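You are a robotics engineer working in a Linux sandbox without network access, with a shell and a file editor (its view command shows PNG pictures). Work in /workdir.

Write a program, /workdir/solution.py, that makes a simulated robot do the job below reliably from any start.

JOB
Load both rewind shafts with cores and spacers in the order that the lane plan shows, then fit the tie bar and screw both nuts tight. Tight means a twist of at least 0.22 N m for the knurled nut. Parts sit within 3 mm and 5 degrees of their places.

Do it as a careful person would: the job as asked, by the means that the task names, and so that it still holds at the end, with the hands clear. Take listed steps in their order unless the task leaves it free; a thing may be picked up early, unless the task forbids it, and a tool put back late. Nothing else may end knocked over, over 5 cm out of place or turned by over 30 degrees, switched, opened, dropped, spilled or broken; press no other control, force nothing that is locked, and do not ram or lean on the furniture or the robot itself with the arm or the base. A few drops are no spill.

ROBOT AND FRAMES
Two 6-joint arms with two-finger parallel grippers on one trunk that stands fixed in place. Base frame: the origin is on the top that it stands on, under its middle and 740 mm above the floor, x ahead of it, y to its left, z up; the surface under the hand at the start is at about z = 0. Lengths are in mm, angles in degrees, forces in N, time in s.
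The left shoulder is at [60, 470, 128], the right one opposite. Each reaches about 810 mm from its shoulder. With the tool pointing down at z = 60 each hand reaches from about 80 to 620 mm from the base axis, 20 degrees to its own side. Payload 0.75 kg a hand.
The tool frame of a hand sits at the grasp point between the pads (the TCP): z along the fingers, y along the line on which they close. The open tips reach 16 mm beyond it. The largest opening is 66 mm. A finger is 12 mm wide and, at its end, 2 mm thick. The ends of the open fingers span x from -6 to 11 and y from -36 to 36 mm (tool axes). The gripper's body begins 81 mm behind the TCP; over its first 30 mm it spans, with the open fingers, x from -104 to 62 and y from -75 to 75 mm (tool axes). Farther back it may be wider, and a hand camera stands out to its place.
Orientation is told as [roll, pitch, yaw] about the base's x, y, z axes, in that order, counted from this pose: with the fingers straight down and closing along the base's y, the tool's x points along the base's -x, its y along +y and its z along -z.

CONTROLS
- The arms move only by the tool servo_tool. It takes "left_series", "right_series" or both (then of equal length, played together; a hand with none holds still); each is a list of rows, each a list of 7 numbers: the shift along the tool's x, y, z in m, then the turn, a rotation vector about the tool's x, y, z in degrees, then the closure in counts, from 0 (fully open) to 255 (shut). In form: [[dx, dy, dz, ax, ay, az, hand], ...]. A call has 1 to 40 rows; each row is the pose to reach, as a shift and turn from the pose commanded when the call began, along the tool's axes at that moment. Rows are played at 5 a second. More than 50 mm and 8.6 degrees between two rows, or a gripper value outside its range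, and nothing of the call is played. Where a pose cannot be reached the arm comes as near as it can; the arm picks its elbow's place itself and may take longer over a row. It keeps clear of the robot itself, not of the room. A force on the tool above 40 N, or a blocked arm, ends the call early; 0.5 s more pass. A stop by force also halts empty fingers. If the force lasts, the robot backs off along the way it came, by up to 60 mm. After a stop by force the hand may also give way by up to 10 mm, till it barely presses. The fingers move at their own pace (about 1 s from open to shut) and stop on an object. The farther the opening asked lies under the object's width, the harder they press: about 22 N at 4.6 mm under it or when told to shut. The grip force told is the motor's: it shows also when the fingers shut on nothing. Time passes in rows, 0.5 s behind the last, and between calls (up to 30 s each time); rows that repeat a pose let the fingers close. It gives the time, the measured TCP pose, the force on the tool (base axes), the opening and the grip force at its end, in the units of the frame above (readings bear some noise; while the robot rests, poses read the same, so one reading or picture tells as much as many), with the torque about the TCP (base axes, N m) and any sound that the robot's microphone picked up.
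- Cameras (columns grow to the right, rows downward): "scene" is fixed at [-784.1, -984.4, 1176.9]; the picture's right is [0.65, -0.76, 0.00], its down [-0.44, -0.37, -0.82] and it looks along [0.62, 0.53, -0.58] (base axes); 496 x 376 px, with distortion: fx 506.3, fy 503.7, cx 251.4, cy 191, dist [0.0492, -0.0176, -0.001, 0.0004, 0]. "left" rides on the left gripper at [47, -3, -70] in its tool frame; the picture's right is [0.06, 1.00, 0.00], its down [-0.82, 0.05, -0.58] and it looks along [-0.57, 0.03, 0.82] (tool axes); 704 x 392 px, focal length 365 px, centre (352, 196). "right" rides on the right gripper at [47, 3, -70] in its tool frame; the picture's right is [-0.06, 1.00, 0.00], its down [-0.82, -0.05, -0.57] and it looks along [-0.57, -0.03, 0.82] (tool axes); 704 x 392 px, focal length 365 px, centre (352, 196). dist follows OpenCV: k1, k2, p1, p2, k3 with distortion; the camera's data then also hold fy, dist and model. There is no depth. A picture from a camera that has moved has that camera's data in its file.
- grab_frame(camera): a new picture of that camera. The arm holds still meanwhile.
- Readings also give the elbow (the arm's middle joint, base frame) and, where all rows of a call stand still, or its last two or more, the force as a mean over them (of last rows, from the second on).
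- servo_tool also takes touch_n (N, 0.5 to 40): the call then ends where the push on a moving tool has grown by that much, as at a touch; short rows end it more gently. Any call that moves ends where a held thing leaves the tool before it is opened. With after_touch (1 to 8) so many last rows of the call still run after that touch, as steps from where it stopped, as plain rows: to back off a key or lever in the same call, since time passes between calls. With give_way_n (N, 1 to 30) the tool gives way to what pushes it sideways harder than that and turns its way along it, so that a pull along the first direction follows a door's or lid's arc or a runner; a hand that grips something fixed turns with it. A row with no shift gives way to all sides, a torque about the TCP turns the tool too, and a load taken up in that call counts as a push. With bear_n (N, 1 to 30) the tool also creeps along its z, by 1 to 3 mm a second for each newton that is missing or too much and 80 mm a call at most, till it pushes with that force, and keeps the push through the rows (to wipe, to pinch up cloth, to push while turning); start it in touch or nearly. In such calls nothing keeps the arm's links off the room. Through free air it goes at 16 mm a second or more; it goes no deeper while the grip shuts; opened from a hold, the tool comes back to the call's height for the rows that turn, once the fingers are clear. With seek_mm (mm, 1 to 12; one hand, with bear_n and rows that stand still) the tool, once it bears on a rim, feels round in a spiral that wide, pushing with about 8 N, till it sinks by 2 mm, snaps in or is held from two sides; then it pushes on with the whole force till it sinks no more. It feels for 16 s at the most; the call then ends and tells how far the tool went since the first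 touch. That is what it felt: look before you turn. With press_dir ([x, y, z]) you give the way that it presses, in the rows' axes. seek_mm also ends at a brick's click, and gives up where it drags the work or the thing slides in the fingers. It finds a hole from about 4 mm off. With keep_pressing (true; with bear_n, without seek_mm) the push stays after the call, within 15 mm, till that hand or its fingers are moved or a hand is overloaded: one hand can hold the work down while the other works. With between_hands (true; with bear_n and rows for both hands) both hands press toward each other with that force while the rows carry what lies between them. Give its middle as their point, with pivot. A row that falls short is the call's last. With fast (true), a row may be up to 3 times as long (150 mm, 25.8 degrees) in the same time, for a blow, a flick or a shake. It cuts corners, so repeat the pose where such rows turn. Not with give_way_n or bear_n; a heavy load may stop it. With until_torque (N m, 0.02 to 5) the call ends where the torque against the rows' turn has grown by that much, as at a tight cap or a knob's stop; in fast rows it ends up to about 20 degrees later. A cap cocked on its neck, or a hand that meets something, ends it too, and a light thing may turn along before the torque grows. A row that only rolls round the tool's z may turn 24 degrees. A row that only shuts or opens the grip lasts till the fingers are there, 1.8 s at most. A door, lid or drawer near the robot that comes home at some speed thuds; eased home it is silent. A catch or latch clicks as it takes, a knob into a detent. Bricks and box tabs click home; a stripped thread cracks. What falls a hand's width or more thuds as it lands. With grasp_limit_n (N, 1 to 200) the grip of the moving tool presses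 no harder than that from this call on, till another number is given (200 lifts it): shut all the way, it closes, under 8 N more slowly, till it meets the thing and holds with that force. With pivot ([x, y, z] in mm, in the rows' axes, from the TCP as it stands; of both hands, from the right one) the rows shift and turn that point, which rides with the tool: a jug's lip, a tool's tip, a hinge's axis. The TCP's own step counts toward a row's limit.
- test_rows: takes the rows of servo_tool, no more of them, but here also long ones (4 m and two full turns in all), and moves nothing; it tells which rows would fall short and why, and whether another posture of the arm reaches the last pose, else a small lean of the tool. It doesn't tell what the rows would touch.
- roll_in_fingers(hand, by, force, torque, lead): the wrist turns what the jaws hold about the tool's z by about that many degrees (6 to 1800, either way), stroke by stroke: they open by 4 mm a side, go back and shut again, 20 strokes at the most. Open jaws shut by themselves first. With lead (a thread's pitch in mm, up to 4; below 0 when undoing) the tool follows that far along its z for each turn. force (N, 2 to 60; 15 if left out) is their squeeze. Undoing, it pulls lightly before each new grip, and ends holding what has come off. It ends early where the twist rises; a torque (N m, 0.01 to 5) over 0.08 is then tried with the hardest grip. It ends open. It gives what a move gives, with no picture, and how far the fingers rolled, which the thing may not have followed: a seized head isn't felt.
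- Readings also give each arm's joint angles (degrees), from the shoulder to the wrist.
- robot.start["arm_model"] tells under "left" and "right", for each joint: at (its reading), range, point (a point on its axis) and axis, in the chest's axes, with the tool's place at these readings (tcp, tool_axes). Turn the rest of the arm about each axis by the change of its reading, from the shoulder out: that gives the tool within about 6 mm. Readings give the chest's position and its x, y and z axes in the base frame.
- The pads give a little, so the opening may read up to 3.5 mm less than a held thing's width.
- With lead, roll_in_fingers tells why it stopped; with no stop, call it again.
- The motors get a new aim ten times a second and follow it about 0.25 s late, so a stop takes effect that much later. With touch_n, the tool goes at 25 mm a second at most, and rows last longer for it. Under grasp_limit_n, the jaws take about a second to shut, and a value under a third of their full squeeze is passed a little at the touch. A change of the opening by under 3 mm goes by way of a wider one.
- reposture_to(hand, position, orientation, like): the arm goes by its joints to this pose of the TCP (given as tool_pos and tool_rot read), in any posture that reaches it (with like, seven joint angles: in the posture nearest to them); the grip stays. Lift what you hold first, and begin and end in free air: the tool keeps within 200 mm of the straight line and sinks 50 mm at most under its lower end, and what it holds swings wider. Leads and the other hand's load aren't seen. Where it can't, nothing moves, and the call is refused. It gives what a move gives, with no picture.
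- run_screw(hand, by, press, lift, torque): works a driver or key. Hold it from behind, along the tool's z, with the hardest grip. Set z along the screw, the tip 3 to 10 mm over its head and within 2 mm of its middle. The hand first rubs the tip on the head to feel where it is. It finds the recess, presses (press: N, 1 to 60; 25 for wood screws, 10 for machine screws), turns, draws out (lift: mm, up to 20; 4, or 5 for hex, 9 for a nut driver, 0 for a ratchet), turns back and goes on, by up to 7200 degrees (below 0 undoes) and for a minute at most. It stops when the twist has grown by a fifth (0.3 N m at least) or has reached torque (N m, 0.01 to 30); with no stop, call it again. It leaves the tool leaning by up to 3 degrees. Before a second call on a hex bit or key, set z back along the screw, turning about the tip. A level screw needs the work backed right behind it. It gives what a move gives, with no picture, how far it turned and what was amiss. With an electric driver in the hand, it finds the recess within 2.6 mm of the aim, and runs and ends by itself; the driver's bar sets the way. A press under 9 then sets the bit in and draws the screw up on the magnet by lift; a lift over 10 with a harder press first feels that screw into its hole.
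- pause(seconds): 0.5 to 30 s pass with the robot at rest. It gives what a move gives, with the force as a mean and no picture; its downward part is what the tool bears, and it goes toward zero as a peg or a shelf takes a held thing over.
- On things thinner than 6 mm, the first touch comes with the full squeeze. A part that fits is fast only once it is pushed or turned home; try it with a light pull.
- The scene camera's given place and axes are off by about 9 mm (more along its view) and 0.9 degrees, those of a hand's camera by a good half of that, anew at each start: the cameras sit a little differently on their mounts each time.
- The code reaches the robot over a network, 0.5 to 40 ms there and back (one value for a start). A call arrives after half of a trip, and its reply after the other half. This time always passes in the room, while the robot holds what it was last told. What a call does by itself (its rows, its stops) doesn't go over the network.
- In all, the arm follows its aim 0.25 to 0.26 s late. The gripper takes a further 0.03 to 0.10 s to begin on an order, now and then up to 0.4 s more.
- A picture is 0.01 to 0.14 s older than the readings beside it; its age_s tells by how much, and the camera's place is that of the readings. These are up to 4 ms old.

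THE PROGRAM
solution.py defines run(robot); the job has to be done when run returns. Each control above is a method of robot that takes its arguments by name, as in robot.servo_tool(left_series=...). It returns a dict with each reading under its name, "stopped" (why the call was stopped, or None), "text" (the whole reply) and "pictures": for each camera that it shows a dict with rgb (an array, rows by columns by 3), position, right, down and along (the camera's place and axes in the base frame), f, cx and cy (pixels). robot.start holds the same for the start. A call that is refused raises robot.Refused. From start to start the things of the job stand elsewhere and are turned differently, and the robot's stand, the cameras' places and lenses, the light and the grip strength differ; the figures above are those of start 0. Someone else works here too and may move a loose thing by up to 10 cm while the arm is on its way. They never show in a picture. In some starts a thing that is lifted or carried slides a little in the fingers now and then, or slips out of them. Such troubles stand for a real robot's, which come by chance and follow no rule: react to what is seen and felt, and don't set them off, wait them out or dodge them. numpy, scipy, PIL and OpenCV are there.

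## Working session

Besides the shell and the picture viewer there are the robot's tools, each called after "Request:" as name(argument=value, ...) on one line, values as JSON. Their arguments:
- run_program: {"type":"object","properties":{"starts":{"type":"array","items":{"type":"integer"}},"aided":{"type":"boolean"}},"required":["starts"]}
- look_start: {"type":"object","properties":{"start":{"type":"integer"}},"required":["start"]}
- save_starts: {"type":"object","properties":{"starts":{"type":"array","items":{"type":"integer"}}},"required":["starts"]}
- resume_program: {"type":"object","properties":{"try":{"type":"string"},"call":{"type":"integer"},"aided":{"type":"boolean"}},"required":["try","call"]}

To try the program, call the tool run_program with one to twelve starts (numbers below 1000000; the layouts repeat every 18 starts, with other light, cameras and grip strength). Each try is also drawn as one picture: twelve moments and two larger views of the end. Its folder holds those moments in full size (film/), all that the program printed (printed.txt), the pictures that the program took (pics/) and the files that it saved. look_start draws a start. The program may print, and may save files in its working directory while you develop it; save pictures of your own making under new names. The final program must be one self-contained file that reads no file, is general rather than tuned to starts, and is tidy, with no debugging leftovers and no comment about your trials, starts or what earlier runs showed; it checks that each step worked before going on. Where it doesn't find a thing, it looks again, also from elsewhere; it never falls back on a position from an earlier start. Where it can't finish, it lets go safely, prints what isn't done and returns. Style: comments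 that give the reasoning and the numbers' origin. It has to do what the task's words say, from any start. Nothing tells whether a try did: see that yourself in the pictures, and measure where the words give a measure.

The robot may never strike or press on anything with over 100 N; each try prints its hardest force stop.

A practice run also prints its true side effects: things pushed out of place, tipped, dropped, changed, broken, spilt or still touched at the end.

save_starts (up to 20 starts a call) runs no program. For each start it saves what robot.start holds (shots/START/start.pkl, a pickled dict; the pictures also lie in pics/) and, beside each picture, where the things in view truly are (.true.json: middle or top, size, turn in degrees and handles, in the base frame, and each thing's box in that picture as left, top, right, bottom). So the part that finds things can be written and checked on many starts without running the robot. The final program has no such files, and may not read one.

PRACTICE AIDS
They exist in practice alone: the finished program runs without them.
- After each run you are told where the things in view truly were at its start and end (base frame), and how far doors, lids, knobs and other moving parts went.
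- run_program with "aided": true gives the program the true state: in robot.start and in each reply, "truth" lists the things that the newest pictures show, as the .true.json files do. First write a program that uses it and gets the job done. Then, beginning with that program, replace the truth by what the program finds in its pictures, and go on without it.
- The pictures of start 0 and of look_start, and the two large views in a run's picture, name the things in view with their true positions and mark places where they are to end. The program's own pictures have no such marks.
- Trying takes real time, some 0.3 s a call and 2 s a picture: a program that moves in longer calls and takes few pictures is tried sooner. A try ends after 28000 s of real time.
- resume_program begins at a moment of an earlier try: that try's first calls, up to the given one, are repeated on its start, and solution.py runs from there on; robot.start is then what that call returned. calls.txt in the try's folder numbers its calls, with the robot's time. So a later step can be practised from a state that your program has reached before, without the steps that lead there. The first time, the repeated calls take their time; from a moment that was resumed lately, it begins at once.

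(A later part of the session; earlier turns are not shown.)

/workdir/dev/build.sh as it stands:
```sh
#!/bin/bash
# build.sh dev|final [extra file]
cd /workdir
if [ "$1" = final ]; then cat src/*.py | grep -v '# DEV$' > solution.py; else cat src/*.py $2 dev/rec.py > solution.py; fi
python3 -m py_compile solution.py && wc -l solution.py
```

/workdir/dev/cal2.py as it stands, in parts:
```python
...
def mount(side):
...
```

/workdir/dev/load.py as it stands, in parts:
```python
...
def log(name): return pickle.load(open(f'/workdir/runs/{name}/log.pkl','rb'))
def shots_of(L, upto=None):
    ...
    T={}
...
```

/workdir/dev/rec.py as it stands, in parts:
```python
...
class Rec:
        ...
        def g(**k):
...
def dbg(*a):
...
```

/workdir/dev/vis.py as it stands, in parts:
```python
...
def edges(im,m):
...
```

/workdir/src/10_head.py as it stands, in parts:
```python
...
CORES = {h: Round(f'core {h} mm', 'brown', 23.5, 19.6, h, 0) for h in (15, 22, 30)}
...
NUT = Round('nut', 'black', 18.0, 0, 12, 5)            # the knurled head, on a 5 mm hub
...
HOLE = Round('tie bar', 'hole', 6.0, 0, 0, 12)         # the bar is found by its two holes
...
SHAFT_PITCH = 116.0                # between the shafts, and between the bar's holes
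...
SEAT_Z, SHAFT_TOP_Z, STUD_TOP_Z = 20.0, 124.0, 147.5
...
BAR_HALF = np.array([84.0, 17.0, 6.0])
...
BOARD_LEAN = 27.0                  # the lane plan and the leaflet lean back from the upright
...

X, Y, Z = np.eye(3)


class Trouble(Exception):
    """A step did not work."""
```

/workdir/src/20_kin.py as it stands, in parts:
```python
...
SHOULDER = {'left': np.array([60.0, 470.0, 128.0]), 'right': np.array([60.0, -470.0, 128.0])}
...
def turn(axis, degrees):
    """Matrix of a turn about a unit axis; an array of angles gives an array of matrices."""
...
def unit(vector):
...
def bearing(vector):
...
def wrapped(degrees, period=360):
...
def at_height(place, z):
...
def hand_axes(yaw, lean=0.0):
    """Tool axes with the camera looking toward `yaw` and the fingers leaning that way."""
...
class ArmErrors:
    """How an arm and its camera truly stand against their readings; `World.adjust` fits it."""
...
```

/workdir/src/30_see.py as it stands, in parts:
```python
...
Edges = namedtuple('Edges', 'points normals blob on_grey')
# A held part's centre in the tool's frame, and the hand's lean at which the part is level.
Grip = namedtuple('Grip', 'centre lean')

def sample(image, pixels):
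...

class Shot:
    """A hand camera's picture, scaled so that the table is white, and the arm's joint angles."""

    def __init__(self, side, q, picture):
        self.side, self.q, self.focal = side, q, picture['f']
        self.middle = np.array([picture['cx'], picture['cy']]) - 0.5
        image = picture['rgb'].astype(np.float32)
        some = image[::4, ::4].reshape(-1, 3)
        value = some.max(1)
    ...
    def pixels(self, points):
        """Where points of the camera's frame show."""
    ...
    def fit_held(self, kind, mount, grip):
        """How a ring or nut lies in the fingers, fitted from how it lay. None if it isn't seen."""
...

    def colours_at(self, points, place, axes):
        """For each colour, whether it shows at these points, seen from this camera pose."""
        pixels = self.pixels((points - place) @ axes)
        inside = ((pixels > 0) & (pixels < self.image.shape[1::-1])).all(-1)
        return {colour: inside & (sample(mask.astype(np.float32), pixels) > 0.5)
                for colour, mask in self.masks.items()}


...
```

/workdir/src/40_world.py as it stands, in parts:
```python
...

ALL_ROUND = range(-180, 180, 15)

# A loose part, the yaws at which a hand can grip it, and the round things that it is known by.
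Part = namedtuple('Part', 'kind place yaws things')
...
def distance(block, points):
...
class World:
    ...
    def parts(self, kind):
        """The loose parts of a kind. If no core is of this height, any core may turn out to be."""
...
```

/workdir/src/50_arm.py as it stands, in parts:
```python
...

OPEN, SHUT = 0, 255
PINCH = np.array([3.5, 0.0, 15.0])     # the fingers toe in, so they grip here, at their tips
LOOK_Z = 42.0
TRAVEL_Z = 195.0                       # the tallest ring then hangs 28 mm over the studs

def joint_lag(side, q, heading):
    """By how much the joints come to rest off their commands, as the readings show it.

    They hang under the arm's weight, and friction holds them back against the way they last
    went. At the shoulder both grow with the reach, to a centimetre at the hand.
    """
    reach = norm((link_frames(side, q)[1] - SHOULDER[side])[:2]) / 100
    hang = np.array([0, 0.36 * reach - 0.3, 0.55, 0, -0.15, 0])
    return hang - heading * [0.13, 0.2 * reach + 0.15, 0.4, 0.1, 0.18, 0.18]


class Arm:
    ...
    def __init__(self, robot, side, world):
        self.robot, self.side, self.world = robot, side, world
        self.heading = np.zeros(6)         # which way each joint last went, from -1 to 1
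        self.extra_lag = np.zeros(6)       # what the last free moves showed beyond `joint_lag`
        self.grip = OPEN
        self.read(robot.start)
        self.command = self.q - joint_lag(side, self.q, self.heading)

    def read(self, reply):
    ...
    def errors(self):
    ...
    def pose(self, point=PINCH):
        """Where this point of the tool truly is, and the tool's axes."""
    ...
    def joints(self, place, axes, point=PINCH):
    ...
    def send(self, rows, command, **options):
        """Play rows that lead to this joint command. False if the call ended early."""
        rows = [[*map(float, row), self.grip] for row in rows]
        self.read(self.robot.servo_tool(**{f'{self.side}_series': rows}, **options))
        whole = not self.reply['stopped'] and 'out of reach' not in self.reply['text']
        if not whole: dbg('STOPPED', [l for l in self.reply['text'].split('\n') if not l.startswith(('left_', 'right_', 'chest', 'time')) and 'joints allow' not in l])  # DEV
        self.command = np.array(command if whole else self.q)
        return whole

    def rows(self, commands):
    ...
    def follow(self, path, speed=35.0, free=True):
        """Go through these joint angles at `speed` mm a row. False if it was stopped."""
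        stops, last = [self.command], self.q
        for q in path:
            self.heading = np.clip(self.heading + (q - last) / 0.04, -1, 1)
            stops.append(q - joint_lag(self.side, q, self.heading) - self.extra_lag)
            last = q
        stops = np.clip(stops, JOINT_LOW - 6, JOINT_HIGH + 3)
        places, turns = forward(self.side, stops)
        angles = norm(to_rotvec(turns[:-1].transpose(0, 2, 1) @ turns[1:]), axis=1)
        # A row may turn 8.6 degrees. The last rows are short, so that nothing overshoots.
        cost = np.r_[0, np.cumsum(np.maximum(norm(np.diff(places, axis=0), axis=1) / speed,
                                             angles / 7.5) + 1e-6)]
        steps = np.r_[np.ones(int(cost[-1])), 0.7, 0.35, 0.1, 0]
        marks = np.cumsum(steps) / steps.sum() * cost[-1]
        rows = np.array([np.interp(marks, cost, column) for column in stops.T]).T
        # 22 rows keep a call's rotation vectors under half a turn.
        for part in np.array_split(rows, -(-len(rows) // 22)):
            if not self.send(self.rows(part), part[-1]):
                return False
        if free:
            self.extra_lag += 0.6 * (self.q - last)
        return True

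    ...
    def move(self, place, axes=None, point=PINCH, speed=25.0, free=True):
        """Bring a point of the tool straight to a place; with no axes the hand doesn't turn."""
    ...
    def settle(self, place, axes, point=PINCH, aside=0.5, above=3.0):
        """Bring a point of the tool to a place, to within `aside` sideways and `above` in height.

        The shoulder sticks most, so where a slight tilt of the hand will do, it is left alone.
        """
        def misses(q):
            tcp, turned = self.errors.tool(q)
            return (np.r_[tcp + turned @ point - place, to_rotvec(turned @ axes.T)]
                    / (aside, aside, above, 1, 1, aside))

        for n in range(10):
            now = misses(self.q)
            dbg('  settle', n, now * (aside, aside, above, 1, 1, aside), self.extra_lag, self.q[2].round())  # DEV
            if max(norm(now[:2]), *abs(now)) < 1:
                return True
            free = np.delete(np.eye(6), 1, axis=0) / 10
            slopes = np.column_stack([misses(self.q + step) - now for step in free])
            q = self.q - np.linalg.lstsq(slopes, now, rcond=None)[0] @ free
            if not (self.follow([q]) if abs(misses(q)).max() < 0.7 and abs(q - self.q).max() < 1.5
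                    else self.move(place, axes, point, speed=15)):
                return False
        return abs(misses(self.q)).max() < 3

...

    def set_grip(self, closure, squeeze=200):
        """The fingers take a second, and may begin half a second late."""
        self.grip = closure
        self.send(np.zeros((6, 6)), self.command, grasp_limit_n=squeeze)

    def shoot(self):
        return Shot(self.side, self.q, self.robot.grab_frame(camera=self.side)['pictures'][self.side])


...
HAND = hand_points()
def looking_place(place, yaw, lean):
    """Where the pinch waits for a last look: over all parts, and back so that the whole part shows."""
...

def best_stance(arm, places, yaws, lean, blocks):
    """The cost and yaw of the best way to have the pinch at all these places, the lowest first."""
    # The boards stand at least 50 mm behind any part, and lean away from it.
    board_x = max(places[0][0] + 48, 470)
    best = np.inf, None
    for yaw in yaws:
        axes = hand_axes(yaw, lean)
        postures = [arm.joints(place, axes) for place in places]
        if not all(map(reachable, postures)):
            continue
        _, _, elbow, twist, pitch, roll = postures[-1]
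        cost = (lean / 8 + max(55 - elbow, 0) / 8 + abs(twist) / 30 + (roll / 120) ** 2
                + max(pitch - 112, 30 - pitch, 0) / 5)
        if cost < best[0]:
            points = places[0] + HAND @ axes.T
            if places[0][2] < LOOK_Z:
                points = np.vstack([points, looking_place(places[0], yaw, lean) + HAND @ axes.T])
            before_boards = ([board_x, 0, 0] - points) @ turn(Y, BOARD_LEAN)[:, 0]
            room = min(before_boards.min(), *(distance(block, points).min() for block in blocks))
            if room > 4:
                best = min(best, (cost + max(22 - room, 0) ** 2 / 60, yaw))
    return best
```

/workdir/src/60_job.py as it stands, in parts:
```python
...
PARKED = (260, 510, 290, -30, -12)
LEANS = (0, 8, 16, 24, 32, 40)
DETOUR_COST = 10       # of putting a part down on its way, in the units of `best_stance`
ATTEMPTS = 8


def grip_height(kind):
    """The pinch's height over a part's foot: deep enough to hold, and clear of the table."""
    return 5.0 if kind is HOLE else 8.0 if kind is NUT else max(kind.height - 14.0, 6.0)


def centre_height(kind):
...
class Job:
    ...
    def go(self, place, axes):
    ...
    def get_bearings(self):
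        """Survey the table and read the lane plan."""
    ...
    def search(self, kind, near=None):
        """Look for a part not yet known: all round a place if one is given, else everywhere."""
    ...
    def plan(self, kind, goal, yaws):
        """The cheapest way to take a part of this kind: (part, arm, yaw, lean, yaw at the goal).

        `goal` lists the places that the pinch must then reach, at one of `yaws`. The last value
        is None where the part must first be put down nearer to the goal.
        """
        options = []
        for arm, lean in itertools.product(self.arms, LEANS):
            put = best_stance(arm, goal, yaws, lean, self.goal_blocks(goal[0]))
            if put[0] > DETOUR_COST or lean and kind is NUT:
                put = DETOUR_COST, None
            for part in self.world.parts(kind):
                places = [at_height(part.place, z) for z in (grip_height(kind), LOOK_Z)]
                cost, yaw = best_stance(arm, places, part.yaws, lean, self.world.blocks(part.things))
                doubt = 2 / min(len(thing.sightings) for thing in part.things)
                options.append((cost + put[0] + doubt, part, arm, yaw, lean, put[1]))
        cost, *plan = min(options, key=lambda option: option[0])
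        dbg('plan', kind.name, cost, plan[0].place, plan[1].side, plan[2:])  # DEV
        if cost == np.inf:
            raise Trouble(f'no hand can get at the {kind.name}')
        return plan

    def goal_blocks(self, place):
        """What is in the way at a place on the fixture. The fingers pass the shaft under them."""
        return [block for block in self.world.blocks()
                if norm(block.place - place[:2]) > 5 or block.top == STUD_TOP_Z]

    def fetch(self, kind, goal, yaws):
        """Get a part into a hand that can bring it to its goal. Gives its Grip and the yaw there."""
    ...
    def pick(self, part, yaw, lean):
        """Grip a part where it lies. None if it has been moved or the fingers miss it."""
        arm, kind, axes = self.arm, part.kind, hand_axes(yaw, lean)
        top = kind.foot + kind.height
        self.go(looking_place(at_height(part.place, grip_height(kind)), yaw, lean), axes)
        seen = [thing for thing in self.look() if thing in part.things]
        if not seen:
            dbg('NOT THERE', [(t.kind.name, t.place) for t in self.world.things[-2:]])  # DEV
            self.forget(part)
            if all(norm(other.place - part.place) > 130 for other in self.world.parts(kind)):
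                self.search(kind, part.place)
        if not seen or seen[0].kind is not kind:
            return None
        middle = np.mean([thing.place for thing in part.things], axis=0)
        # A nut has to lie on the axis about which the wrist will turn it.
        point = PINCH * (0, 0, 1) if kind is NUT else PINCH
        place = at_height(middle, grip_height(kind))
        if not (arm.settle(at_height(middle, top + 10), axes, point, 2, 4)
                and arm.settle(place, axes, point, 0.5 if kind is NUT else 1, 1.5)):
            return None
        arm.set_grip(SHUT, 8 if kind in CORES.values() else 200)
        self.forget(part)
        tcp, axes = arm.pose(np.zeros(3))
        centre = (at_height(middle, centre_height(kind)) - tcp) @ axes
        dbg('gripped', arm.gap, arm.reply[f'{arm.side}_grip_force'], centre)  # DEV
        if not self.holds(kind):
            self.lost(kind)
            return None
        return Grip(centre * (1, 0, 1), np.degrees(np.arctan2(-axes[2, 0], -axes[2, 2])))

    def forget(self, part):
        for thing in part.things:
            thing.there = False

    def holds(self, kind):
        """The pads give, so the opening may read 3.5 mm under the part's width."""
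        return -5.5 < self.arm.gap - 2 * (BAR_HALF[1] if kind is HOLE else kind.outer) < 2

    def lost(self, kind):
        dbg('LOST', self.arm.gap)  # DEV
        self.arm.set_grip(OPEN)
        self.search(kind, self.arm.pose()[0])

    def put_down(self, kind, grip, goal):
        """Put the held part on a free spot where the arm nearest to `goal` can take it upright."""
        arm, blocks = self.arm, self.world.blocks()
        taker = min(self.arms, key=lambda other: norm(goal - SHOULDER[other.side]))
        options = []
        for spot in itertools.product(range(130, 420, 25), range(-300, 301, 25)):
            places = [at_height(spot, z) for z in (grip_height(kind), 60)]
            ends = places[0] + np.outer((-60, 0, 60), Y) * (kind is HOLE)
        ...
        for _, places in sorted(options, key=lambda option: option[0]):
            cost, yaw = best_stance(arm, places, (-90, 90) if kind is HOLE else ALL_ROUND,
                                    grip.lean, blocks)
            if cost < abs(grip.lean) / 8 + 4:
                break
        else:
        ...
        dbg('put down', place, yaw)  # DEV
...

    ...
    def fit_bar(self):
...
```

```bash
cd /workdir && awk -F'[][ ]' '$2>=64 && $2<=80' runs/010_start13/out.txt | cut -c1-150; python3 - <<'E'
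exec(open('dev/load.py').read())
L=log('012_start5')
for i in (54,55,56,57,58,59,60,89,90): print(i,L[i][2]['right_tool_pos'],L[i][2]['right_force'],L[i][2]['right_moment'])
E
```

```text
[64 117s]   settle 2 [ 0.89  1.47 -3.08  0.14  0.27  0.05] [-0.01  0.65 -0.2   0.05  0.05 -0.04] 78.0
[65 118s]   settle 3 [-0.5   0.15 -1.13  0.33  0.14  0.  ] [ 0.03  0.69 -0.13  0.    0.03  0.01] 78.0
[66 120s]   settle 4 [-0.49  0.03  1.87  0.33  0.13  0.04] [ 0.08  0.65 -0.3  -0.04  0.28  0.09] 77.0
[67 122s] STOPPED stopped in row 9 (left hand): the held thing left the tool; the commanded pose is now the measured one ['time_s: 121.8', "left joint
[67 122s] lowered [-0.1   0.75 16.89] [-0.3, 1.2, -7.6] 37.8
[70 126s] SEATED ................|...............
[70 126s] plan spacer 15 mm 3.9 [ 215.9  -161.97] right [60, 0, 60]
[74 138s]   settle 0 [-4.64 -8.27 13.46 -0.33  0.45  0.04] [-0.57  0.72 -0.07  0.19  0.13 -0.28] 118.0
[75 139s]   settle 1 [ 0.21  1.2  -0.86 -0.13  0.17 -0.  ] [-0.57  0.96 -0.29  0.26  0.22 -0.33] 117.0
[75 139s]   settle 0 [ 0.21  1.2  18.14 -0.13  0.17 -0.  ] [-0.57  0.96 -0.29  0.26  0.22 -0.33] 117.0
[76 141s]   settle 1 [ 0.02 -0.06  0.46  0.15 -0.16 -0.07] [-0.54  0.85 -0.2   0.2   0.11 -0.22] 118.0
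[77 143s] gripped 50.7 32.8 [ 3.41  0.04 13.06]
[79 146s] held spacer 15 mm [ 3.41  0.   13.06  0.01] [ 3.54 -0.03 11.89  0.53] 663 0.53
[79 146s]   settle 0 [ 0.73 -1.45 57.34 -0.41  0.19 -0.2 ] [-0.63  0.53  0.51  0.17 -0.32 -0.19] 39.0
[80 149s]   settle 1 [-0.33  0.69  0.6   0.03 -0.04  0.1 ] [-0.58  0.58  0.37  0.16 -0.24 -0.21] 55.0
left_finger_gap: 65.9
right_finger_gap: 65.9
left_finger_gap: 65.9
right_finger_gap: 65.9
right_finger_gap: 65.9
54 [366.4, -67.0, 155.8] [-2.2, -4.5, -1.9] [0.09, -0.03, 0.02]
55 [367.3, -67.6, 156.7] [-3.9, -5.7, -4.3] [0.19, -0.11, 0.01]
56 [368.0, -67.1, 159.1] [-4.8, -4.8, -5.1] [0.17, -0.09, 0.02]
57 [368.1, -67.2, 159.3] [1.8, 3.1, -0.6] [-0.19, 0.04, -0.01]
58 [367.8, -67.4, 159.6] [1.3, 3.2, 1.9] [-0.16, 0.08, -0.15]
59 [367.8, -67.3, 159.6] [-0.2, -0.3, 0.0] [-0.11, -0.12, -0.1]
60 [367.8, -67.4, 159.5] [4.4, 6.2, 3.6] [-0.24, -0.04, 0.1]
89 [367.8, -67.3, 159.3] [5.3, 5.6, 3.7] [-0.37, 0.07, 0.3]
90 [367.9, -67.3, 159.3] [0.4, -0.3, 0.5] [-0.11, -0.02, 0.0]
```

```bash
cd /workdir && awk -F'[][ ]' '/^\[/ && $2>=86 && $2<=94' runs/010_start13/out.txt | cut -c1-150;  awk -F'[][ ]' '/^\[/ && $2>=68 && $2<=78' runs/010_start5/out.txt | cut -c1-150; python3 - <<'E'
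exec(open('dev/load.py').read())
for nm,rng in (('010_start13',range(66,72)),('010_start5',range(68,74))):
  L=log(nm); ims=[]
  for i in rng:
    print(i,L[i][0],[(t['centre'],t['tilt']) for t in L[i][2].get('truth',[]) if 'narrow core' in t['name'] and t['centre'][2]>15])
  if '13' in nm: cv2.imwrite('pics/a.png',L[70][2]['pictures']['left']['rgb'][...,::-1])
E
```

```text
[89 170s]   settle 0 [-7.53  4.1  14.54 -0.33 -0.23 -0.54] [-0.33 -1.4  -1.07  0.9   1.01 -0.68] 102.0
[90 171s]   settle 1 [-1.64 -2.    0.55 -0.25 -0.12 -0.13] [-0.17 -1.57 -0.89  1.01  0.85 -0.66] 101.0
[91 173s]   settle 2 [-0.77 -1.51  0.06 -0.26 -0.12 -0.03] [-0.08 -1.49 -0.94  1.12  0.84 -0.64] 101.0
[91 173s]   settle 0 [-0.77 -1.51 24.06 -0.26 -0.12 -0.03] [-0.08 -1.49 -0.94  1.12  0.84 -0.64] 101.0
[92 174s]   settle 1 [-0.63 -0.47  1.44 -0.02 -0.24 -0.16] [ 0.01 -1.69 -0.81  1.05  0.78 -0.61] 102.0
[93 176s] gripped 50.7 32.8 [ 3.05  0.78 12.08]
[68 119s]   settle 7 [ 0.23 -0.06  0.62  0.35 -0.27 -0.06] [-0.01  0.09 -0.01  0.06  0.11 -0.01] 57.0
[69 121s] STOPPED stopped in row 10 (right hand): the held thing left the tool; the commanded pose is now the measured one ['time_s: 121.4', "right jo
[69 121s] lowered [-0.25 -0.48 17.68] [-3.3, -4.6, -10.6] 37.7
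[72 127s] SEATED ................|...............
[72 127s] plan spacer 15 mm 3.62 [ 253.05 -322.91] right [45, 0, 45]
[75 134s]   settle 0 [-7.5  -5.2  19.15  0.23 -0.14 -0.23] [ 0.13 -1.63 -1.06  0.22  1.01  0.28] 138.0
[76 136s]   settle 1 [-1.21 -0.28  1.71 -0.03  0.16 -0.01] [ 0.16 -1.85 -1.08  0.28  1.33  0.28] 138.0
[76 136s]   settle 0 [-1.21 -0.28 20.71 -0.03  0.16 -0.01] [ 0.16 -1.85 -1.08  0.28  1.33  0.28] 138.0
[77 137s]   settle 1 [-0.57 -0.22  0.84  0.25 -0.26  0.29] [ 0.16 -2.13 -0.89  0.32  1.21  0.09] 139.0
[78 139s] gripped 50.3 33.0 [ 2.55 -0.18 13.93]
66 servo_tool [([314.0, 87.0, 140.0], 1)]
67 servo_tool [([315.0, 86.0, 118.0], 17)]
68 servo_tool [([315.0, 86.0, 118.0], 15)]
69 servo_tool [([315.0, 86.0, 118.0], 15)]
70 grab_frame [([315.0, 86.0, 118.0], 15)]
71 servo_tool [([315.0, 86.0, 118.0], 15)]
68 servo_tool [([365.0, -61.0, 139.0], 2)]
69 servo_tool [([365.0, -61.0, 118.0], 12)]
70 servo_tool [([365.0, -61.0, 118.0], 11)]
71 servo_tool [([365.0, -61.0, 118.0], 11)]
72 grab_frame [([365.0, -61.0, 118.0], 11)]
73 servo_tool [([365.0, -61.0, 118.0], 11)]
```

View /workdir/pics/a.png

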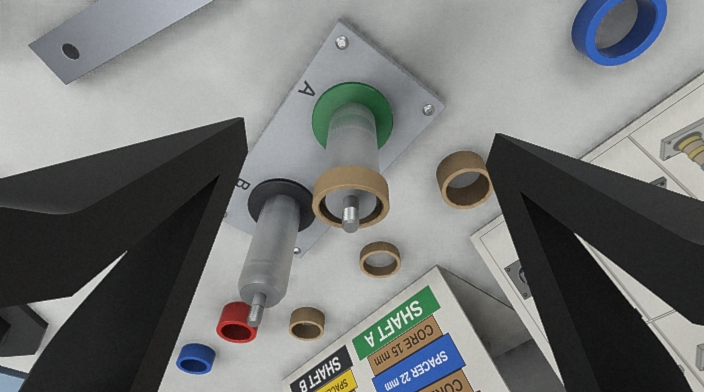

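```bash
cd /workdir && python3 - <<'E'
p='src/10_head.py'; s=open(p).read()
s=s.replace('''    """A step did not work."""
''','''    """A step did not work."""


class Slipped(Trouble):
    """The part is no longer between the fingers."""
''')
open(p,'w').write(s)

p='src/50_arm.py'; s=open(p).read()
s=s.replace('''        self.grip = OPEN
        self.read''','''        self.doubt = 0.0                   # 1 when a stop has just left the command unknown
        self.closure, self.holding = OPEN, None
        self.read''')
s=s.replace("self.grip]","self.closure]")
s=s.replace('''        self.command = np.array(command if whole else self.q)
        return whole
''','''        self.command = np.array(command)
        if not whole:
            self.command, self.doubt = self.q - joint_lag(self.side, self.q) - self.extra_lag, 1.0
        # The pads give, so the opening may read 3.5 mm under the part's width.
        if self.holding and not -5.5 < self.gap - grip_width(self.holding) < 2:
            dbg('SLIPPED', self.holding.name, self.gap, self.pose()[0])  # DEV
            self.release()
            raise Slipped('a part slipped out of the fingers')
        return whole
''')
s=s.replace("def joint_lag(side, q, heading):","def joint_lag(side, q, heading=0):")
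s=s.replace("heading * [0.13, 0.2 * reach + 0.15, 0.4, 0.1, 0.18, 0.18]","heading * np.array([0.13, 0.2 * reach + 0.15, 0.4, 0.1, 0.18, 0.18])")
s=s.replace("self.command = self.q - joint_lag(side, self.q, self.heading)","self.command = self.q - joint_lag(side, self.q)")
s=s.replace('''            self.extra_lag += 0.6 * (self.q - last)
''','''            self.command += 0.6 * self.doubt * (self.q - last)
            self.extra_lag += 0.6 * (1 - self.doubt) * (self.q - last)
            self.doubt *= 0.8
''')
s=s.replace('''            if max(norm(now[:2]), *abs(now)) < 1:
                return True
''','''            if max(norm(now[:2]), *abs(now)) < 1:
                return True
            if n > 1 and now[2] * above > 6.5:     # it rests on something: don't press
                self.extra_lag = lag_before
                return False
''').replace('''        for n in range(10):
            now''','''        lag_before = self.extra_lag.copy()
        for n in range(10):
            now''')
a=s.index("    def set_grip"); b=s.index("    def shoot")
s=s[:a]+'''    def grasp(self, kind, squeeze=FULL_SQUEEZE):
        """Shut on a part. The fingers take a second, and may begin half a second late."""
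        self.closure, self.holding = SHUT, kind
        self.send(np.zeros((7, 6)), self.command, grasp_limit_n=squeeze)

    def release(self, opening=WIDEST):
        self.closure, self.holding = round(SHUT * (1 - opening / WIDEST)), None
        self.send(np.zeros((6, 6)), self.command)

    def clear_of_itself(self, place, axes):
        """Whether the robot will let the pinch come here, with 6 mm to spare toward its base."""
        q = self.joints(place + 6 * unit(at_height(SHOULDER[self.side] - place, 0)), axes)
        rows = [[*row, self.closure] for row in self.rows([q]).tolist()]
        return "robot's body" not in self.robot.test_rows(**{f'{self.side}_series': rows})['text']

'''+s[b:]
s=s.replace("OPEN, SHUT = 0, 255\n","OPEN, SHUT, WIDEST, FULL_SQUEEZE = 0, 255, 66.0, 200\n")
s=s.replace('''def joint_lag(''','''def grip_width(kind):
    return 2 * (BAR_HALF[1] if kind is HOLE else kind.outer)


def joint_lag(''',1)
a=s.index("def best_stance")
s=s[:a]+'''def stances(arm, places, yaws, lean, blocks):
    """Costs and yaws, best first, with which the pinch reaches these places (the lowest first)."""
    # The boards stand at least 50 mm behind any part, and lean away from it.
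    board_x = max(places[0][0] + 48, 470)
    blocks = [block for block in blocks if distance(block, at_height(places[0], 0)) < 220]
    found = []
    for yaw in yaws:
        axes = hand_axes(yaw, lean)
        postures = [arm.joints(place, axes) for place in places]
        if not all(map(reachable, postures)):
            continue
        points = places[0] + HAND @ axes.T
        if places[0][2] < LOOK_Z:
            points = np.vstack([points, looking_place(places[0], yaw, lean) + HAND @ axes.T])
        before_boards = ([board_x, 0, 0] - points) @ turn(Y, BOARD_LEAN)[:, 0]
        room = np.min([before_boards, *(distance(block, points) for block in blocks)])
        _, _, elbow, twist, pitch, roll = postures[-1]
        if room > 4:
            found.append((abs(lean) / 8 + max(55 - elbow, 0) / 8 + abs(twist) / 30 + (roll / 120) ** 2
                          + max(pitch - 112, 30 - pitch, 0) / 5 + max(22 - room, 0) ** 2 / 60, yaw))
    return sorted(found)


'''
open(p,'w').write(s)

p='src/60_job.py'; s=open(p).read()
s=s.replace("LEANS = (0, 8, 16, 24, 32, 40)","LEANS = range(-24, 41, 8)")
s=s.replace("8.0 if kind is NUT","10.0 if kind is NUT")
a=s.index("        options = []\n        for arm, lean in"); b=s.index("    def goal_blocks")
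s=s[:a]+'''        options = []
        for arm, lean in itertools.product(self.arms, LEANS):
            ways = [] if lean and kind is NUT else stances(arm, goal, yaws, lean, self.goal_blocks(goal[0]))
            onward, goal_yaw = min([*ways, (DETOUR_COST, None)], key=lambda way: way[0])
            for part in self.world.parts(kind):
                places = [at_height(part.place, z) for z in (grip_height(kind), LOOK_Z)]
                doubt = 2 / min(len(thing.sightings) for thing in part.things)
                options += [(cost + onward + doubt, part, arm, yaw, lean, goal_yaw) for cost, yaw
                            in stances(arm, places, part.yaws, lean, self.world.blocks(part.things))]
        for _, part, arm, yaw, lean, goal_yaw in sorted(options, key=lambda option: option[0]):
            dbg('plan', kind.name, _, part.place, arm.side, yaw, lean, goal_yaw)  # DEV
            if arm.clear_of_itself(at_height(part.place, grip_height(kind)), hand_axes(yaw, lean)):
                return part, arm, yaw, lean, goal_yaw
        raise Trouble(f'no hand can get at the {kind.name}')

'''+s[b:]
a=s.index("        arm.set_grip(SHUT, 8"); b=s.index("    def forget")
s=s[:a]+'''        self.forget(part)
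        arm.grasp(kind, LIGHT_SQUEEZE if kind in CORES.values() else FULL_SQUEEZE)
        tcp, axes = arm.pose(np.zeros(3))
        centre = (at_height(middle, centre_height(kind)) - tcp) @ axes
        dbg('gripped', arm.gap, arm.reply[f'{arm.side}_grip_force'], centre)  # DEV
        return Grip(centre * (1, 0, 1), np.degrees(np.arctan2(-axes[2, 0], -axes[2, 2])))

'''+s[b:]
a=s.index("    def holds"); b=s.index("    def put_down")
s=s[:a]+s[b:]
s=s.replace('''            cost, yaw = best_stance(arm, places, (-90, 90) if kind is HOLE else ALL_ROUND,
                                    grip.lean, blocks)
            if cost < abs(grip.lean) / 8 + 4:
                break''','''            ways = stances(arm, places, (-90, 90) if kind is HOLE else ALL_ROUND, grip.lean, blocks)
            cost, yaw = min(ways, default=(np.inf, None))
            if (cost < abs(grip.lean) / 8 + 4
                    and arm.clear_of_itself(places[0], hand_axes(yaw, grip.lean))):
                break''')
s=s.replace("arm.set_grip(OPEN)","arm.release()")
s=s.replace("ATTEMPTS = 8\n","ATTEMPTS = 8\nLIGHT_SQUEEZE = 8      # N; a card core gives 0.1 mm a newton, and has 1.2 mm of play on its shaft\n")
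open(p,'w').write(s)
E
cat > dev/b3.py <<'E'

def run(robot):
    self=Job(robot); self.get_bearings()
    for kind,shaft in ((CORES[15],'A'),(CORES[30],'B')):
        axis = self.world.collars[shaft].place
        goal = [at_height(axis, z) for z in (80, STUD_TOP_Z)]
        grip=None
        for mode in ('twist','slow'):
          for e in (1,-1,2,-2,3,-3):
            try:
                if grip is None:
                    grip, yaw = self.fetch(kind, goal, ALL_ROUND); arm=self.arm
                    dbg('T ontable', arm.shoot().fit_held(kind, arm.errors.mount, grip), grip)
                    self.go(at_height(axis, TRAVEL_Z), hand_axes(yaw, grip.lean))
                def T(): return [(t['centre'],t['tilt']) for t in arm.reply.get('truth',[]) if 'core' in t['name'] and t['centre'][2]>60]
                grip = arm.shoot().fit_held(kind, arm.errors.mount, grip) or grip
                axes=hand_axes(yaw,grip.lean); p=at_height(axis,kind.height/2)+e*turn(Z,yaw)@X
                arm.settle(p+130*Z, axes, grip.centre); t0=T()
                if mode=='twist':
                    zs=np.arange(130,105.9,-1)
                    path=[arm.joints(p+z*Z, turn(Z,abs(wrapped(7.4*i+22,88))-22)@axes, grip.centre) for i,z in enumerate(zs)]
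                    arm.follow(path,1,free=False)
                else: arm.move(p+106*Z,None,grip.centre,1.5,False)
                g2=arm.shoot().fit_held(kind, arm.errors.mount, grip)
                dbg('T',kind.name,mode,e,'lean',grip.lean,t0,T(),g2 and g2.lean-grip.lean, arm.pose(grip.centre)[0]-p-106*Z,arm.gap)
                arm.move(p+135*Z,None,grip.centre,5,False)
                grip = arm.shoot().fit_held(kind, arm.errors.mount, grip) or grip
                if not stances(arm,goal,[yaw],grip.lean-3,[]) or (e==-3):
                    self.put_down(kind,grip,goal[0]); grip=None
            except Slipped:
                dbg('T slipped',mode,e); break
          else: continue
          break
E
dev/build.sh dev dev/b3.py
```

```text
1284 solution.py
```

Request:
run_program(starts=[5,13], aided=true)

```text
start 5: the program ran to its end; ended at 817 s after 382 calls; force stops 0; side effects: none; picture: runs/015_start5/film.png
truly, at the start (base frame, mm): narrow core middle [72.0, -106.0, 8.0], turned 11.0 degrees; narrow spacer middle [249.0, -323.0, 8.0], turned -21.0 degrees; medium spacer middle [387.0, -297.0, 11.0], turned 81.0 degrees; medium core middle [423.0, 255.0, 11.0], turned 72.0 degrees; narrow core middle [176.0, -147.0, 8.0], turned -8.0 degrees; narrow spacer middle [258.0, -237.0, 8.0], turned 22.0 degrees; wide spacer middle [447.0, -376.0, 15.0], turned 169.0 degrees; wide core middle [268.0, 145.0, 15.0], turned 2.0 degrees; medium core middle [364.0, -455.0, 11.0], turned 110.0 degrees; medium spacer middle [490.0, 119.0, 11.0], turned -48.0 degrees; tie bar middle [499.0, -97.0, 6.0], turned 96.0 degrees; knurled nut middle [365.0, 139.0, 9.0], turned -7.0 degrees; knurled nut middle [456.0, -251.0, 9.0],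 turned 88.0 degrees; leaflet middle [666.0, 110.0, 133.0], turned -89.0 degrees; lane plan middle [622.0, -398.0, 133.0], turned -85.0 degrees
truly, at the end (base frame, mm): narrow core middle [255.0, 53.0, 8.0], turned 90.0 degrees; narrow spacer middle [249.0, -323.0, 8.0], turned -21.0 degrees; medium spacer middle [387.0, -297.0, 11.0], turned 81.0 degrees; medium core middle [423.0, 255.0, 11.0], turned 72.0 degrees; narrow core middle [230.0, -48.0, 8.0], turned 14.0 degrees; narrow spacer middle [258.0, -237.0, 8.0], turned 22.0 degrees; wide spacer middle [447.0, -376.0, 15.0], turned 169.0 degrees; wide core middle [202.0, -151.0, 15.0], turned -17.0 degrees; medium core middle [364.0, -455.0, 11.0], turned 110.0 degrees; medium spacer middle [490.0, 119.0, 11.0], turned -48.0 degrees; tie bar middle [499.0, -97.0, 6.0], turned 96.0 degrees; knurled nut middle [365.0, 139.0, 9.0], turned -7.0 degrees; knurled nut middle [456.0, -251.0, 9.0], turned 88.0 degrees

start 13: the program ran to its end; ended at 889 s after 398 calls; force stops 0; side effects: none; picture: runs/015_start13/film.png
truly, at the start (base frame, mm): narrow core middle [446.0, -36.0, 8.0], turned -126.0 degrees; medium spacer middle [361.0, -370.0, 11.0], turned -123.0 degrees; medium core middle [215.0, 291.0, 11.0], turned -13.0 degrees; narrow core middle [293.0, 278.0, 8.0], turned 105.0 degrees; narrow spacer middle [59.0, -203.0, 8.0], turned -175.0 degrees; wide spacer middle [369.0, -237.0, 15.0], turned 96.0 degrees; wide core middle [434.0, 103.0, 15.0], turned 159.0 degrees; medium core middle [445.0, -190.0, 11.0], turned -31.0 degrees; medium spacer middle [422.0, 262.0, 11.0], turned 161.0 degrees; tie bar middle [137.0, 55.0, 6.0], turned -119.0 degrees;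 knurled nut middle [355.0, -149.0, 9.0], turned 37.0 degrees; leaflet middle [609.0, 255.0, 133.0], turned -93.0 degrees; lane plan middle [602.0, -186.0, 133.0], turned -90.0 degrees
truly, at the end (base frame, mm): narrow core middle [446.0, -36.0, 8.0], turned -126.0 degrees; narrow spacer middle [214.0, -166.0, 8.0], turned 124.0 degrees; medium spacer middle [361.0, -370.0, 11.0], turned -123.0 degrees; medium core middle [215.0, 291.0, 11.0], turned -13.0 degrees; narrow core middle [298.0, 220.0, 8.0], turned 150.0 degrees; narrow spacer middle [59.0, -203.0, 8.0], turned -175.0 degrees; wide spacer middle [369.0, -237.0, 15.0], turned 96.0 degrees; wide core middle [180.0, -53.0, 15.0], turned 119.0 degrees; medium core middle [445.0, -190.0, 11.0], turned -31.0 degrees; medium spacer middle [422.0, 262.0, 11.0], turned 161.0 degrees; tie bar middle [137.0, 55.0, 6.0], turned -119.0 degrees; knurled nut middle [99.0, 338.0, 9.0], turned 107.0 degrees; knurled nut middle [355.0, -149.0, 9.0], turned 37.0 degrees
```

```bash
cd /workdir && for s in 5 13; do grep -E '\] T |STOP|SLIP' runs/015_start$s/out.txt | sed 's/\.0\b//g; s/np.float64//g; s/array//g' | cut -c1-200; done
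```

```text
[62 107s] T ontable Grip(centre=([ 3.5 , -0.06, 10.65]), lean=(0.9968345745766084)) Grip(centre=([ 3.47,  0.  , 11.87]), lean=(0.13292755569273648))
[71 130s] T core 15 mm twist 1 lean 1.35 [([365, -60, 137], 2)] [([364, -62, 110], 4)] 7.53 [-0.92 -1.46 -2.12] 45.1
[88 180s] T core 15 mm twist -1 lean 4.22 [([364, -62, 138], 1)] [([364, -62, 109], 1)] -0.79 [-0.12 -0.51 -2.97] 45.1
[102 227s] T core 15 mm twist 2 lean 4.6 [([365, -60, 137], 1)] [([364, -61, 116], 9)] 11.97 [ 0.08 -0.18  1.88] 44.8
[116 272s] T core 15 mm twist -2 lean 13.73 [([363, -63, 133], 1)] [([364, -62, 113], 4)] -3.69 [0.22 0.71 1.06] 44.8
[131 318s] T core 15 mm twist 3 lean 12.96 [([366, -59, 136], 1)] [([365, -60, 118], 18)] 20.18 [-0.63 -0.47  4.44] 45.1
[145 359s] T core 15 mm twist -3 lean 31.45 [([363, -63, 136], 2)] [([364, -62, 111], 1)] -0.75 [0.69 1.11 0.29] 44.8
[163 391s] T ontable Grip(centre=([ 3.9 , -0.05, 11.23]), lean=(-1.1029878486274025)) Grip(centre=([ 3.81,  0.  , 11.14]), lean=(-0.20194201243100074))
[169 405s] T core 15 mm slow 1 lean 0.82 [([365, -61, 136], 1)] [([364, -61, 116], 10)] 12.38 [-0.06  0.17  0.79] 44.8
[179 422s] T core 15 mm slow -1 lean 10.38 [([364, -62, 137], 1)] [([364, -62, 111], 1)] -0.29 [-0.25 -0.1  -0.8 ] 44.8
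[195 445s] T core 15 mm slow 2 lean 10.78 [([366, -60, 138], 0)] [([366, -59, 119], 24)] 23.96 [0.39 0.46 4.18] 45.1
[203 460s] T core 15 mm slow -2 lean 36.35 [([363, -62, 135], 2)] [([364, -62, 113], 2)] -1.75 [-0.28  0.23  2.28] 44.8
[210 471s] T core 15 mm slow 3 lean 36.52 [([366, -58, 136], 1)] [([367, -58, 119], 29)] None [0.14 0.16 5.16] 44.8
[218 484s] T core 15 mm slow -3 lean 36.52 [([364, -62, 139], 27)] [([363, -63, 117], 10)] -9.23 [0.91 1.32 3.6 ] 44.8
[236 515s] T ontable Grip(centre=([ 4.11, -0.03, 13.28]), lean=(23.06103765848656)) Grip(centre=([ 3.06, -0.  , 15.66]), lean=(23.90902331443772))
[253 556s] T core 30 mm twist 1 lean 25.02 [([365, -177, 142], 1)] [([365, -177, 120], 5)] 5.02 [-0.12 -0.43  0.4 ] 44.8
[267 588s] T core 30 mm twist -1 lean 28.89 [([363, -179, 144], 1)] [([364, -178, 114], 2)] -1.22 [ 0.74  0.54 -0.05] 44.8
[278 616s] T core 30 mm twist 2 lean 27.34 [([366, -176, 144], 1)] [([365, -177, 121], 6)] 6.12 [ 0.01 -0.32  0.64] 44.8
[290 645s] T core 30 mm twist -2 lean 31.32 [([363, -179, 145], 0)] [([364, -178, 119], 3)] -2.51 [ 0.25  0.29 -0.09] 44.8
[300 671s] T core 30 mm twist 3 lean 28.76 [([367, -175, 144], 1)] [([365, -177, 123], 9)] 10.22 [0.56 0.5  2.25] 44.8
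[312 700s] T core 30 mm twist -3 lean 33.5 [([362, -180, 145], 4)] [([363, -179, 120], 5)] -4.63 [ 0.29 -0.4  -0.52] 44.8
[330 730s] T ontable Grip(centre=([ 3.3 ,  0.06, 12.73]), lean=(-0.02443209292185843)) Grip(centre=([ 2.94,  0.  , 13.57]), lean=(0.030126876794011825))
[336 741s] T core 30 mm slow 1 lean 0.74 [([366, -177, 144], 1)] [([365, -177, 122], 6)] 5.97 [-0.1  -0.16  2.14] 45.9
[345 756s] T core 30 mm slow -1 lean 7.56 [([364, -178, 145], 1)] [([364, -178, 119], 1)] -0.35 [-0.04 -0.06 -0.43] 45.9
[351 766s] T core 30 mm slow 2 lean 8.07 [([366, -176, 144], 1)] [([366, -177, 123], 10)] 10.85 [-0.06 -0.08  2.86] 46.2
[358 777s] T core 30 mm slow -2 lean 17.03 [([363, -179, 142], 1)] [([364, -179, 122], 1)] -0.45 [0.69 0.33 1.82] 45.9
[365 788s] T core 30 mm slow 3 lean 17.15 [([367, -176, 144], 1)] [([367, -175, 125], 16)] 16.84 [0.88 0.69 5.19] 45.9
[372 799s] T core 30 mm slow -3 lean 31.69 [([362, -180, 143], 1)] [([363, -179, 123], 3)] -2.62 [1.09 0.96 3.48] 45.9
[62 108s] T ontable Grip(centre=([ 2.84,  0.14, 10.45]), lean=(-0.5327392369925376)) Grip(centre=([ 2.91,  0.  , 11.11]), lean=(-0.3319102064989548))
[78 141s] T core 15 mm twist 1 lean 0.66 [([315, 85, 136], 1)] [([314, 88, 113], 2)] 1.16 [-0.72  1.07  1.46] 46
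[88 166s] T core 15 mm twist -1 lean 3.22 [([314, 88, 138], 1)] [([314, 88, 113], 1)] -1.37 [-0.36  0.11  1.01] 46
[99 193s] T core 15 mm twist 2 lean 3.33 [([316, 85, 135], 2)] [([314, 88, 114], 7)] 13.75 [-0.77  1.    2.12] 46
[110 227s] T core 15 mm twist -2 lean 11.59 [([313, 89, 135], 1)] [([314, 88, 112], 1)] -1.15 [ 0.26 -0.86  0.4 ] 46
[121 261s] T core 15 mm twist 3 lean 11.97 [([316, 85, 136], 1)] [([315, 87, 118], 13)] 14.72 [-0.77  0.79  5.27] 46
[132 294s] T core 15 mm twist -3 lean 26.71 [([313, 90, 134], 1)] [([314, 88, 114], 4)] -2.65 [ 0.45 -1.75  2.74] 46
[152 327s] T ontable Grip(centre=([ 4.56,  0.09, 12.15]), lean=(-0.30744084806450994)) Grip(centre=([ 4.87, -0.  , 12.92]), lean=(0.11545119715722399))
[164 346s] T core 15 mm slow 1 lean 1.19 [([315, 86, 136], 1)] [([315, 87, 118], 14)] 14.55 [-0.31 -0.29  4.54] 44.5
[172 360s] T core 15 mm slow -1 lean 15.75 [([314, 88, 136], 1)] [([314, 88, 113], 1)] -1.03 [-0.44  0.04  0.93] 44.5
[179 370s] T core 15 mm slow 2 lean 15.49 [([316, 85, 136], 1)] [([315, 85, 119], 20)] 22.63 [-0.27 -0.86  5.  ] 44.5
[186 382s] T core 15 mm slow -2 lean 38.65 [([314, 88, 134], 2)] [([314, 88, 112], 2)] -1.93 [-0.39 -0.27  1.05] 44.5
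[194 394s] T core 15 mm slow 3 lean 35.22 [([315, 86, 137], 1)] [([316, 85, 120], 20)] None [ 0.7  -1.2   5.16] 44.5
[201 405s] T core 15 mm slow -3 lean 35.22 [([313, 91, 138], 21)] [([314, 88, 120], 6)] -3.88 [ 1.86 -3.79  5.84] 44.5
[220 438s] T ontable Grip(centre=([ 5.54,  0.1 , 14.6 ]), lean=(7.364697307243485)) Grip(centre=([ 5.3 ,  0.  , 16.78]), lean=(7.977589260671205))
[241 502s] T core 30 mm twist 1 lean 8.53 [([315, -29, 141], 0)] [([314, -29, 121], 4)] 4.98 [-0.4   0.38  1.9 ] 45.6
[259 553s] T core 30 mm twist -1 lean 13.43 [([314, -28, 143], 1)] [([314, -28, 118], 1)] 0.04 [-0.22 -0.07 -1.49] 45.6
[274 598s] T core 30 mm twist 2 lean 13.37 [([315, -31, 143], 1)] [([315, -29, 123], 7)] 7.69 [0.04 0.47 2.82] 45.2
[288 646s] T core 30 mm twist -2 lean 20.35 [([314, -27, 143], 0)] [([314, -28, 118], 3)] -1.94 [ 0.1  -0.32 -1.42] 45.2
[305 702s] T core 30 mm twist 3 lean 18.1 [([316, -31, 142], 1)] [([315, -30, 125], 11)] 11.34 [-0.09 -0.23  4.68] 44.9
[319 749s] T core 30 mm twist -3 lean 28.31 [([313, -27, 143], 0)] [([313, -27, 121], 6)] -4.32 [ 0.3  -0.53  1.83] 44.9
[338 786s] T ontable Grip(centre=([ 1.24, -0.14, 12.73]), lean=(0.3700003780213356)) Grip(centre=([ 1.33, -0.  , 13.64]), lean=(-0.2791054713189152))
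[344 799s] T core 30 mm slow 1 lean 0.41 [([316, -27, 144], 0)] [([314, -27, 120], 2)] 2.67 [-0.82 -0.88  0.78] 44.5
[356 818s] T core 30 mm slow -1 lean 2.78 [([315, -29, 143], 1)] [([314, -28, 117], 1)] 1.59 [-0.51 -0.03 -2.04] 44.5
[363 830s] T core 30 mm slow 2 lean 2.98 [([316, -26, 144], 2)] [([314, -27, 121], 7)] 8.54 [-0.79 -0.84  1.16] 44.5
[372 845s] T core 30 mm slow -2 lean 10.59 [([315, -30, 145], 1)] [([314, -29, 119], 1)] -1.03 [-0.6   0.88  0.14] 44.5
[380 857s] T core 30 mm slow 3 lean 9.43 [([316, -25, 143], 1)] [([315, -26, 123], 10)] 10.18 [-0.73 -1.23  3.02] 44.9
[388 872s] T core 30 mm slow -3 lean 18.66 [([314, -31, 144], 1)] [([314, -29, 122], 1)] 0 [0.02 1.82 2.74] 44.5
```

```bash
cd /workdir && python3 - <<'E'
p='src/30_see.py'; s=open(p).read()
s=s.replace('''# A held part's centre in the tool's frame, and the hand's lean at which the part is level.
Grip = namedtuple('Grip', 'centre lean')''','''# A held part's centre in the tool's frame, the hand's lean at which the part is level, and by
# how much the part is then turned against the hand.
Grip = namedtuple('Grip', 'centre lean skew', defaults=(0,))''')
s=s.replace('''class Shot:''','''def bar_rim():
    """Points on the top edges of the bar and of its front hole, with their outward normals."""
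    length, width, top = BAR_HALF
    rim = [((x, side * width, top), side * Y) for x in range(-30, 83, 4) for side in (-1, 1)]
    rim += [((length, y, top), X) for y in np.linspace(-15, 15, 24)]
    rim += [((SHAFT_PITCH / 2, 0, top) + HOLE.outer * way, -way) for way in turn(Z, ALL_ROUND) @ X]
    return np.array(rim).transpose(1, 0, 2)


class Shot:''')
s=s.replace('''    def colours_at(''','''    def fit_bar(self, centre, axes):
        """How far the bar lies off a pose in the camera's frame: (x, y, z, pitch, yaw), or None.

        A coarse search for most contrast across the rim comes first, then a fit to the edges.
        """
        rim, normals = bar_rim()

        def posed(values):
            return (centre + values[..., :3] @ axes.T,
                    axes @ turn(Y, values[..., 3]) @ turn(Z, values[..., 4]))

        def jumps(values, outward, step):
            place, turned = posed(values)
            inner, outer = (sample(self.image, self.pixels(
                place[..., None, :] + (rim + (outward + by) * normals) @ turned.swapaxes(-1, -2)))
                for by in (-step, step))
            return norm(outer - inner, axis=-1)

        def misses(values, rays):
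            place, turned = posed(values)
            camera, rays = -place @ turned, rays @ turned
            on_top = camera + rays * (BAR_HALF[2] - camera[2]) / rays[:, 2:]
            return ((on_top - rim) * normals).sum(1)

        grid = np.mgrid[-12:13:1.5, 0:1, -6:7:2, -16:17, -1.5:2:1.5].reshape(5, -1).T
        values = grid[np.argmax(jumps(grid, 0, 1).clip(0, 0.4).sum(1) - norm(grid, axis=1) / 5)]
        for reach in (2.5, 1.5, 1):
            outward = np.linspace(-reach, reach, 41)
            found = jumps(values, outward[:, None, None], 0.4)
            used = found.max(0) > 0.12
            place, turned = posed(values)
            peaks = outward @ found ** 6 / (found ** 6 + 1e-12).sum(0)
            rays = place + (rim + peaks[:, None] * normals) @ turned.T
            values = least_squares(lambda values: np.r_[misses(values, rays)[used], values / 100],
                                   values, loss='cauchy', f_scale=0.2).x
        share = np.mean(used & (np.abs(misses(values, rays)) < 0.4))
        dbg('bar', values, share)  # DEV
        return values if share > 0.5 else None

    def colours_at(''')
open(p,'w').write(s)
p='src/40_world.py'; s=open(p).read()
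s=s.replace("ALL_ROUND = range(-180, 180, 15)\n\n","")
open(p,'w').write(s)
p='src/10_head.py'; s=open(p).read()
s=s.replace("X, Y, Z = np.eye(3)\n","X, Y, Z = np.eye(3)\nALL_ROUND = range(-180, 180, 15)\n")
open(p,'w').write(s)
E
cat > dev/t4.py <<'E'
exec(open('dev/load.py').read())
import time
for nm,grip in (('010_start5',Grip(np.array([3.51,0,11.3]),0)),('010_start2',Grip(np.array([3.19,0,13.38]),16)),('010_start13',None)):
    L=log(nm); S=pickle.load(open(f'runs/{nm}/bar.pkl','rb'))
    if grip is None:
        import re
        t=open(f'runs/{nm}/out.txt').read().split('plan tie bar')[-1]; print(t[:130]); g=re.search(r'gripped.*\[(.*)\]',t)[1]
        grip=Grip(np.array(g.split(),float)*[1,0,1],float(re.search(r'\), (-?\d+),',t)[1]))
    sh=shots_of(L[:S['call']+1])[-5:]; print(nm,grip)
    for j,s in enumerate(sh):
        e=ArmErrors(s.side,*S['err'][s.side][0],S['err'][s.side][1]); t0=time.time()
        if j<4: s.fit_bar((grip.centre-e.mount[0])@e.mount[1], e.mount[1].T@hand_axes(0,grip.lean).T)
        if j>2:
            a,b=[S['things'][i][0] for i in S['collars'].values()]; cam,ax=e.camera(s.q); yaw=bearing(a-b)
            if (turn(Z,yaw)@X)@ax[:,2]<0: yaw+=180
            print('world',end=' '); s.fit_bar((at_height((a+b)/2,130)-cam)@ax, ax.T@turn(Z,yaw))
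    print(time.time()-t0)
    s=sh[2]
    for d,l in (((6,0,0),0),((0,0,4),10),((-8,0,-3),-12)):
        print(d,l,end=' '); s.fit_bar((grip.centre+d-e.mount[0])@e.mount[1], e.mount[1].T@hand_axes(0,grip.lean+l).T)
E
python3 dev/t4.py
```

```text
010_start5 Grip(centre=array([ 3.51,  0.  , 11.3 ]), lean=0, skew=0)
bar [-0.34 -0.04  0.87 -0.22 -0.12] 0.9339622641509434
bar [-0.79  0.02  1.4   0.05 -0.11] 0.9716981132075472
bar [-0.8  -0.01  1.4   0.05 -0.08] 0.9811320754716981
bar [ 0.01 -0.03  1.27  0.3  -0.16] 0.8018867924528302
world bar [-0.42  0.4   5.55  0.46 -0.2 ] 0.8113207547169812
world bar [ 0.48  0.37  0.71  0.8  -0.27] 0.8584905660377359
0.4024851322174072
(6, 0, 0) 0 bar [ 5.2  -0.01  1.4   0.05 -0.08] 0.9811320754716981
(0, 0, 4) 10 bar [-1.72 -0.01  5.18 -9.95 -0.08] 0.9811320754716981
(-8, 0, -3) -12 bar [-8.94 -0.    0.26 12.05 -0.08] 0.9811320754716981
010_start2 Grip(centre=array([ 3.19,  0.  , 13.38]), lean=16, skew=0)
bar [1.05 0.1  1.08 0.16 0.08] 0.8584905660377359
bar [1.11 0.06 0.95 0.06 0.09] 0.8490566037735849
bar [ 1.13  0.07 -3.17  0.07  0.13] 0.8962264150943396
bar [ 1.11  0.09 -2.94  0.17  0.12] 0.7075471698113207
world bar [ 1.93 -0.24  1.68  0.82 -0.11] 0.7075471698113207
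world bar [ 1.33 -0.17  0.7   0.17 -0.15] 0.7169811320754716
0.22162222862243652
(6, 0, 0) 0 bar [ 6.9   0.07 -1.52  0.07  0.13] 0.8962264150943396
(0, 0, 4) 10 bar [-0.09  0.07  0.66 -9.94  0.13] 0.8962264150943396
(-8, 0, -3) -12 bar [-7.32  0.07 -6.89 12.07  0.13] 0.8962264150943396
 0.76 [135.21  59.11] left [np.float64(-117.87150357265054), 0, np.float64(270.7609247595574)]
[240 466s]   settle 0 [ 3.8   8.42 
010_start13 Grip(centre=array([ 2.91, -0.  , 14.23]), lean=0.0, skew=0)
bar [ 0.51  0.1   0.25 -0.01 -0.03] 0.9622641509433962
bar [ 0.2  -0.05  0.54  0.03  0.08] 0.9528301886792453
bar [ 0.21 -0.03  0.53  0.03  0.08] 0.9528301886792453
bar [ 0.04 -0.03  0.72  0.07  0.07] 0.8301886792452831
world bar [0.4  0.27 1.35 0.49 0.06] 0.8301886792452831
world bar [ 0.28  0.06  0.88  0.28 -0.05] 0.7924528301886793
0.2080092430114746
(6, 0, 0) 0 bar [ 6.21 -0.03  0.53  0.03  0.08] 0.9528301886792453
(0, 0, 4) 10 bar [-0.58 -0.03  4.5  -9.97  0.08] 0.9528301886792453
(-8, 0, -3) -12 bar [-8.14 -0.03 -0.8  12.03  0.08] 0.9528301886792453
```

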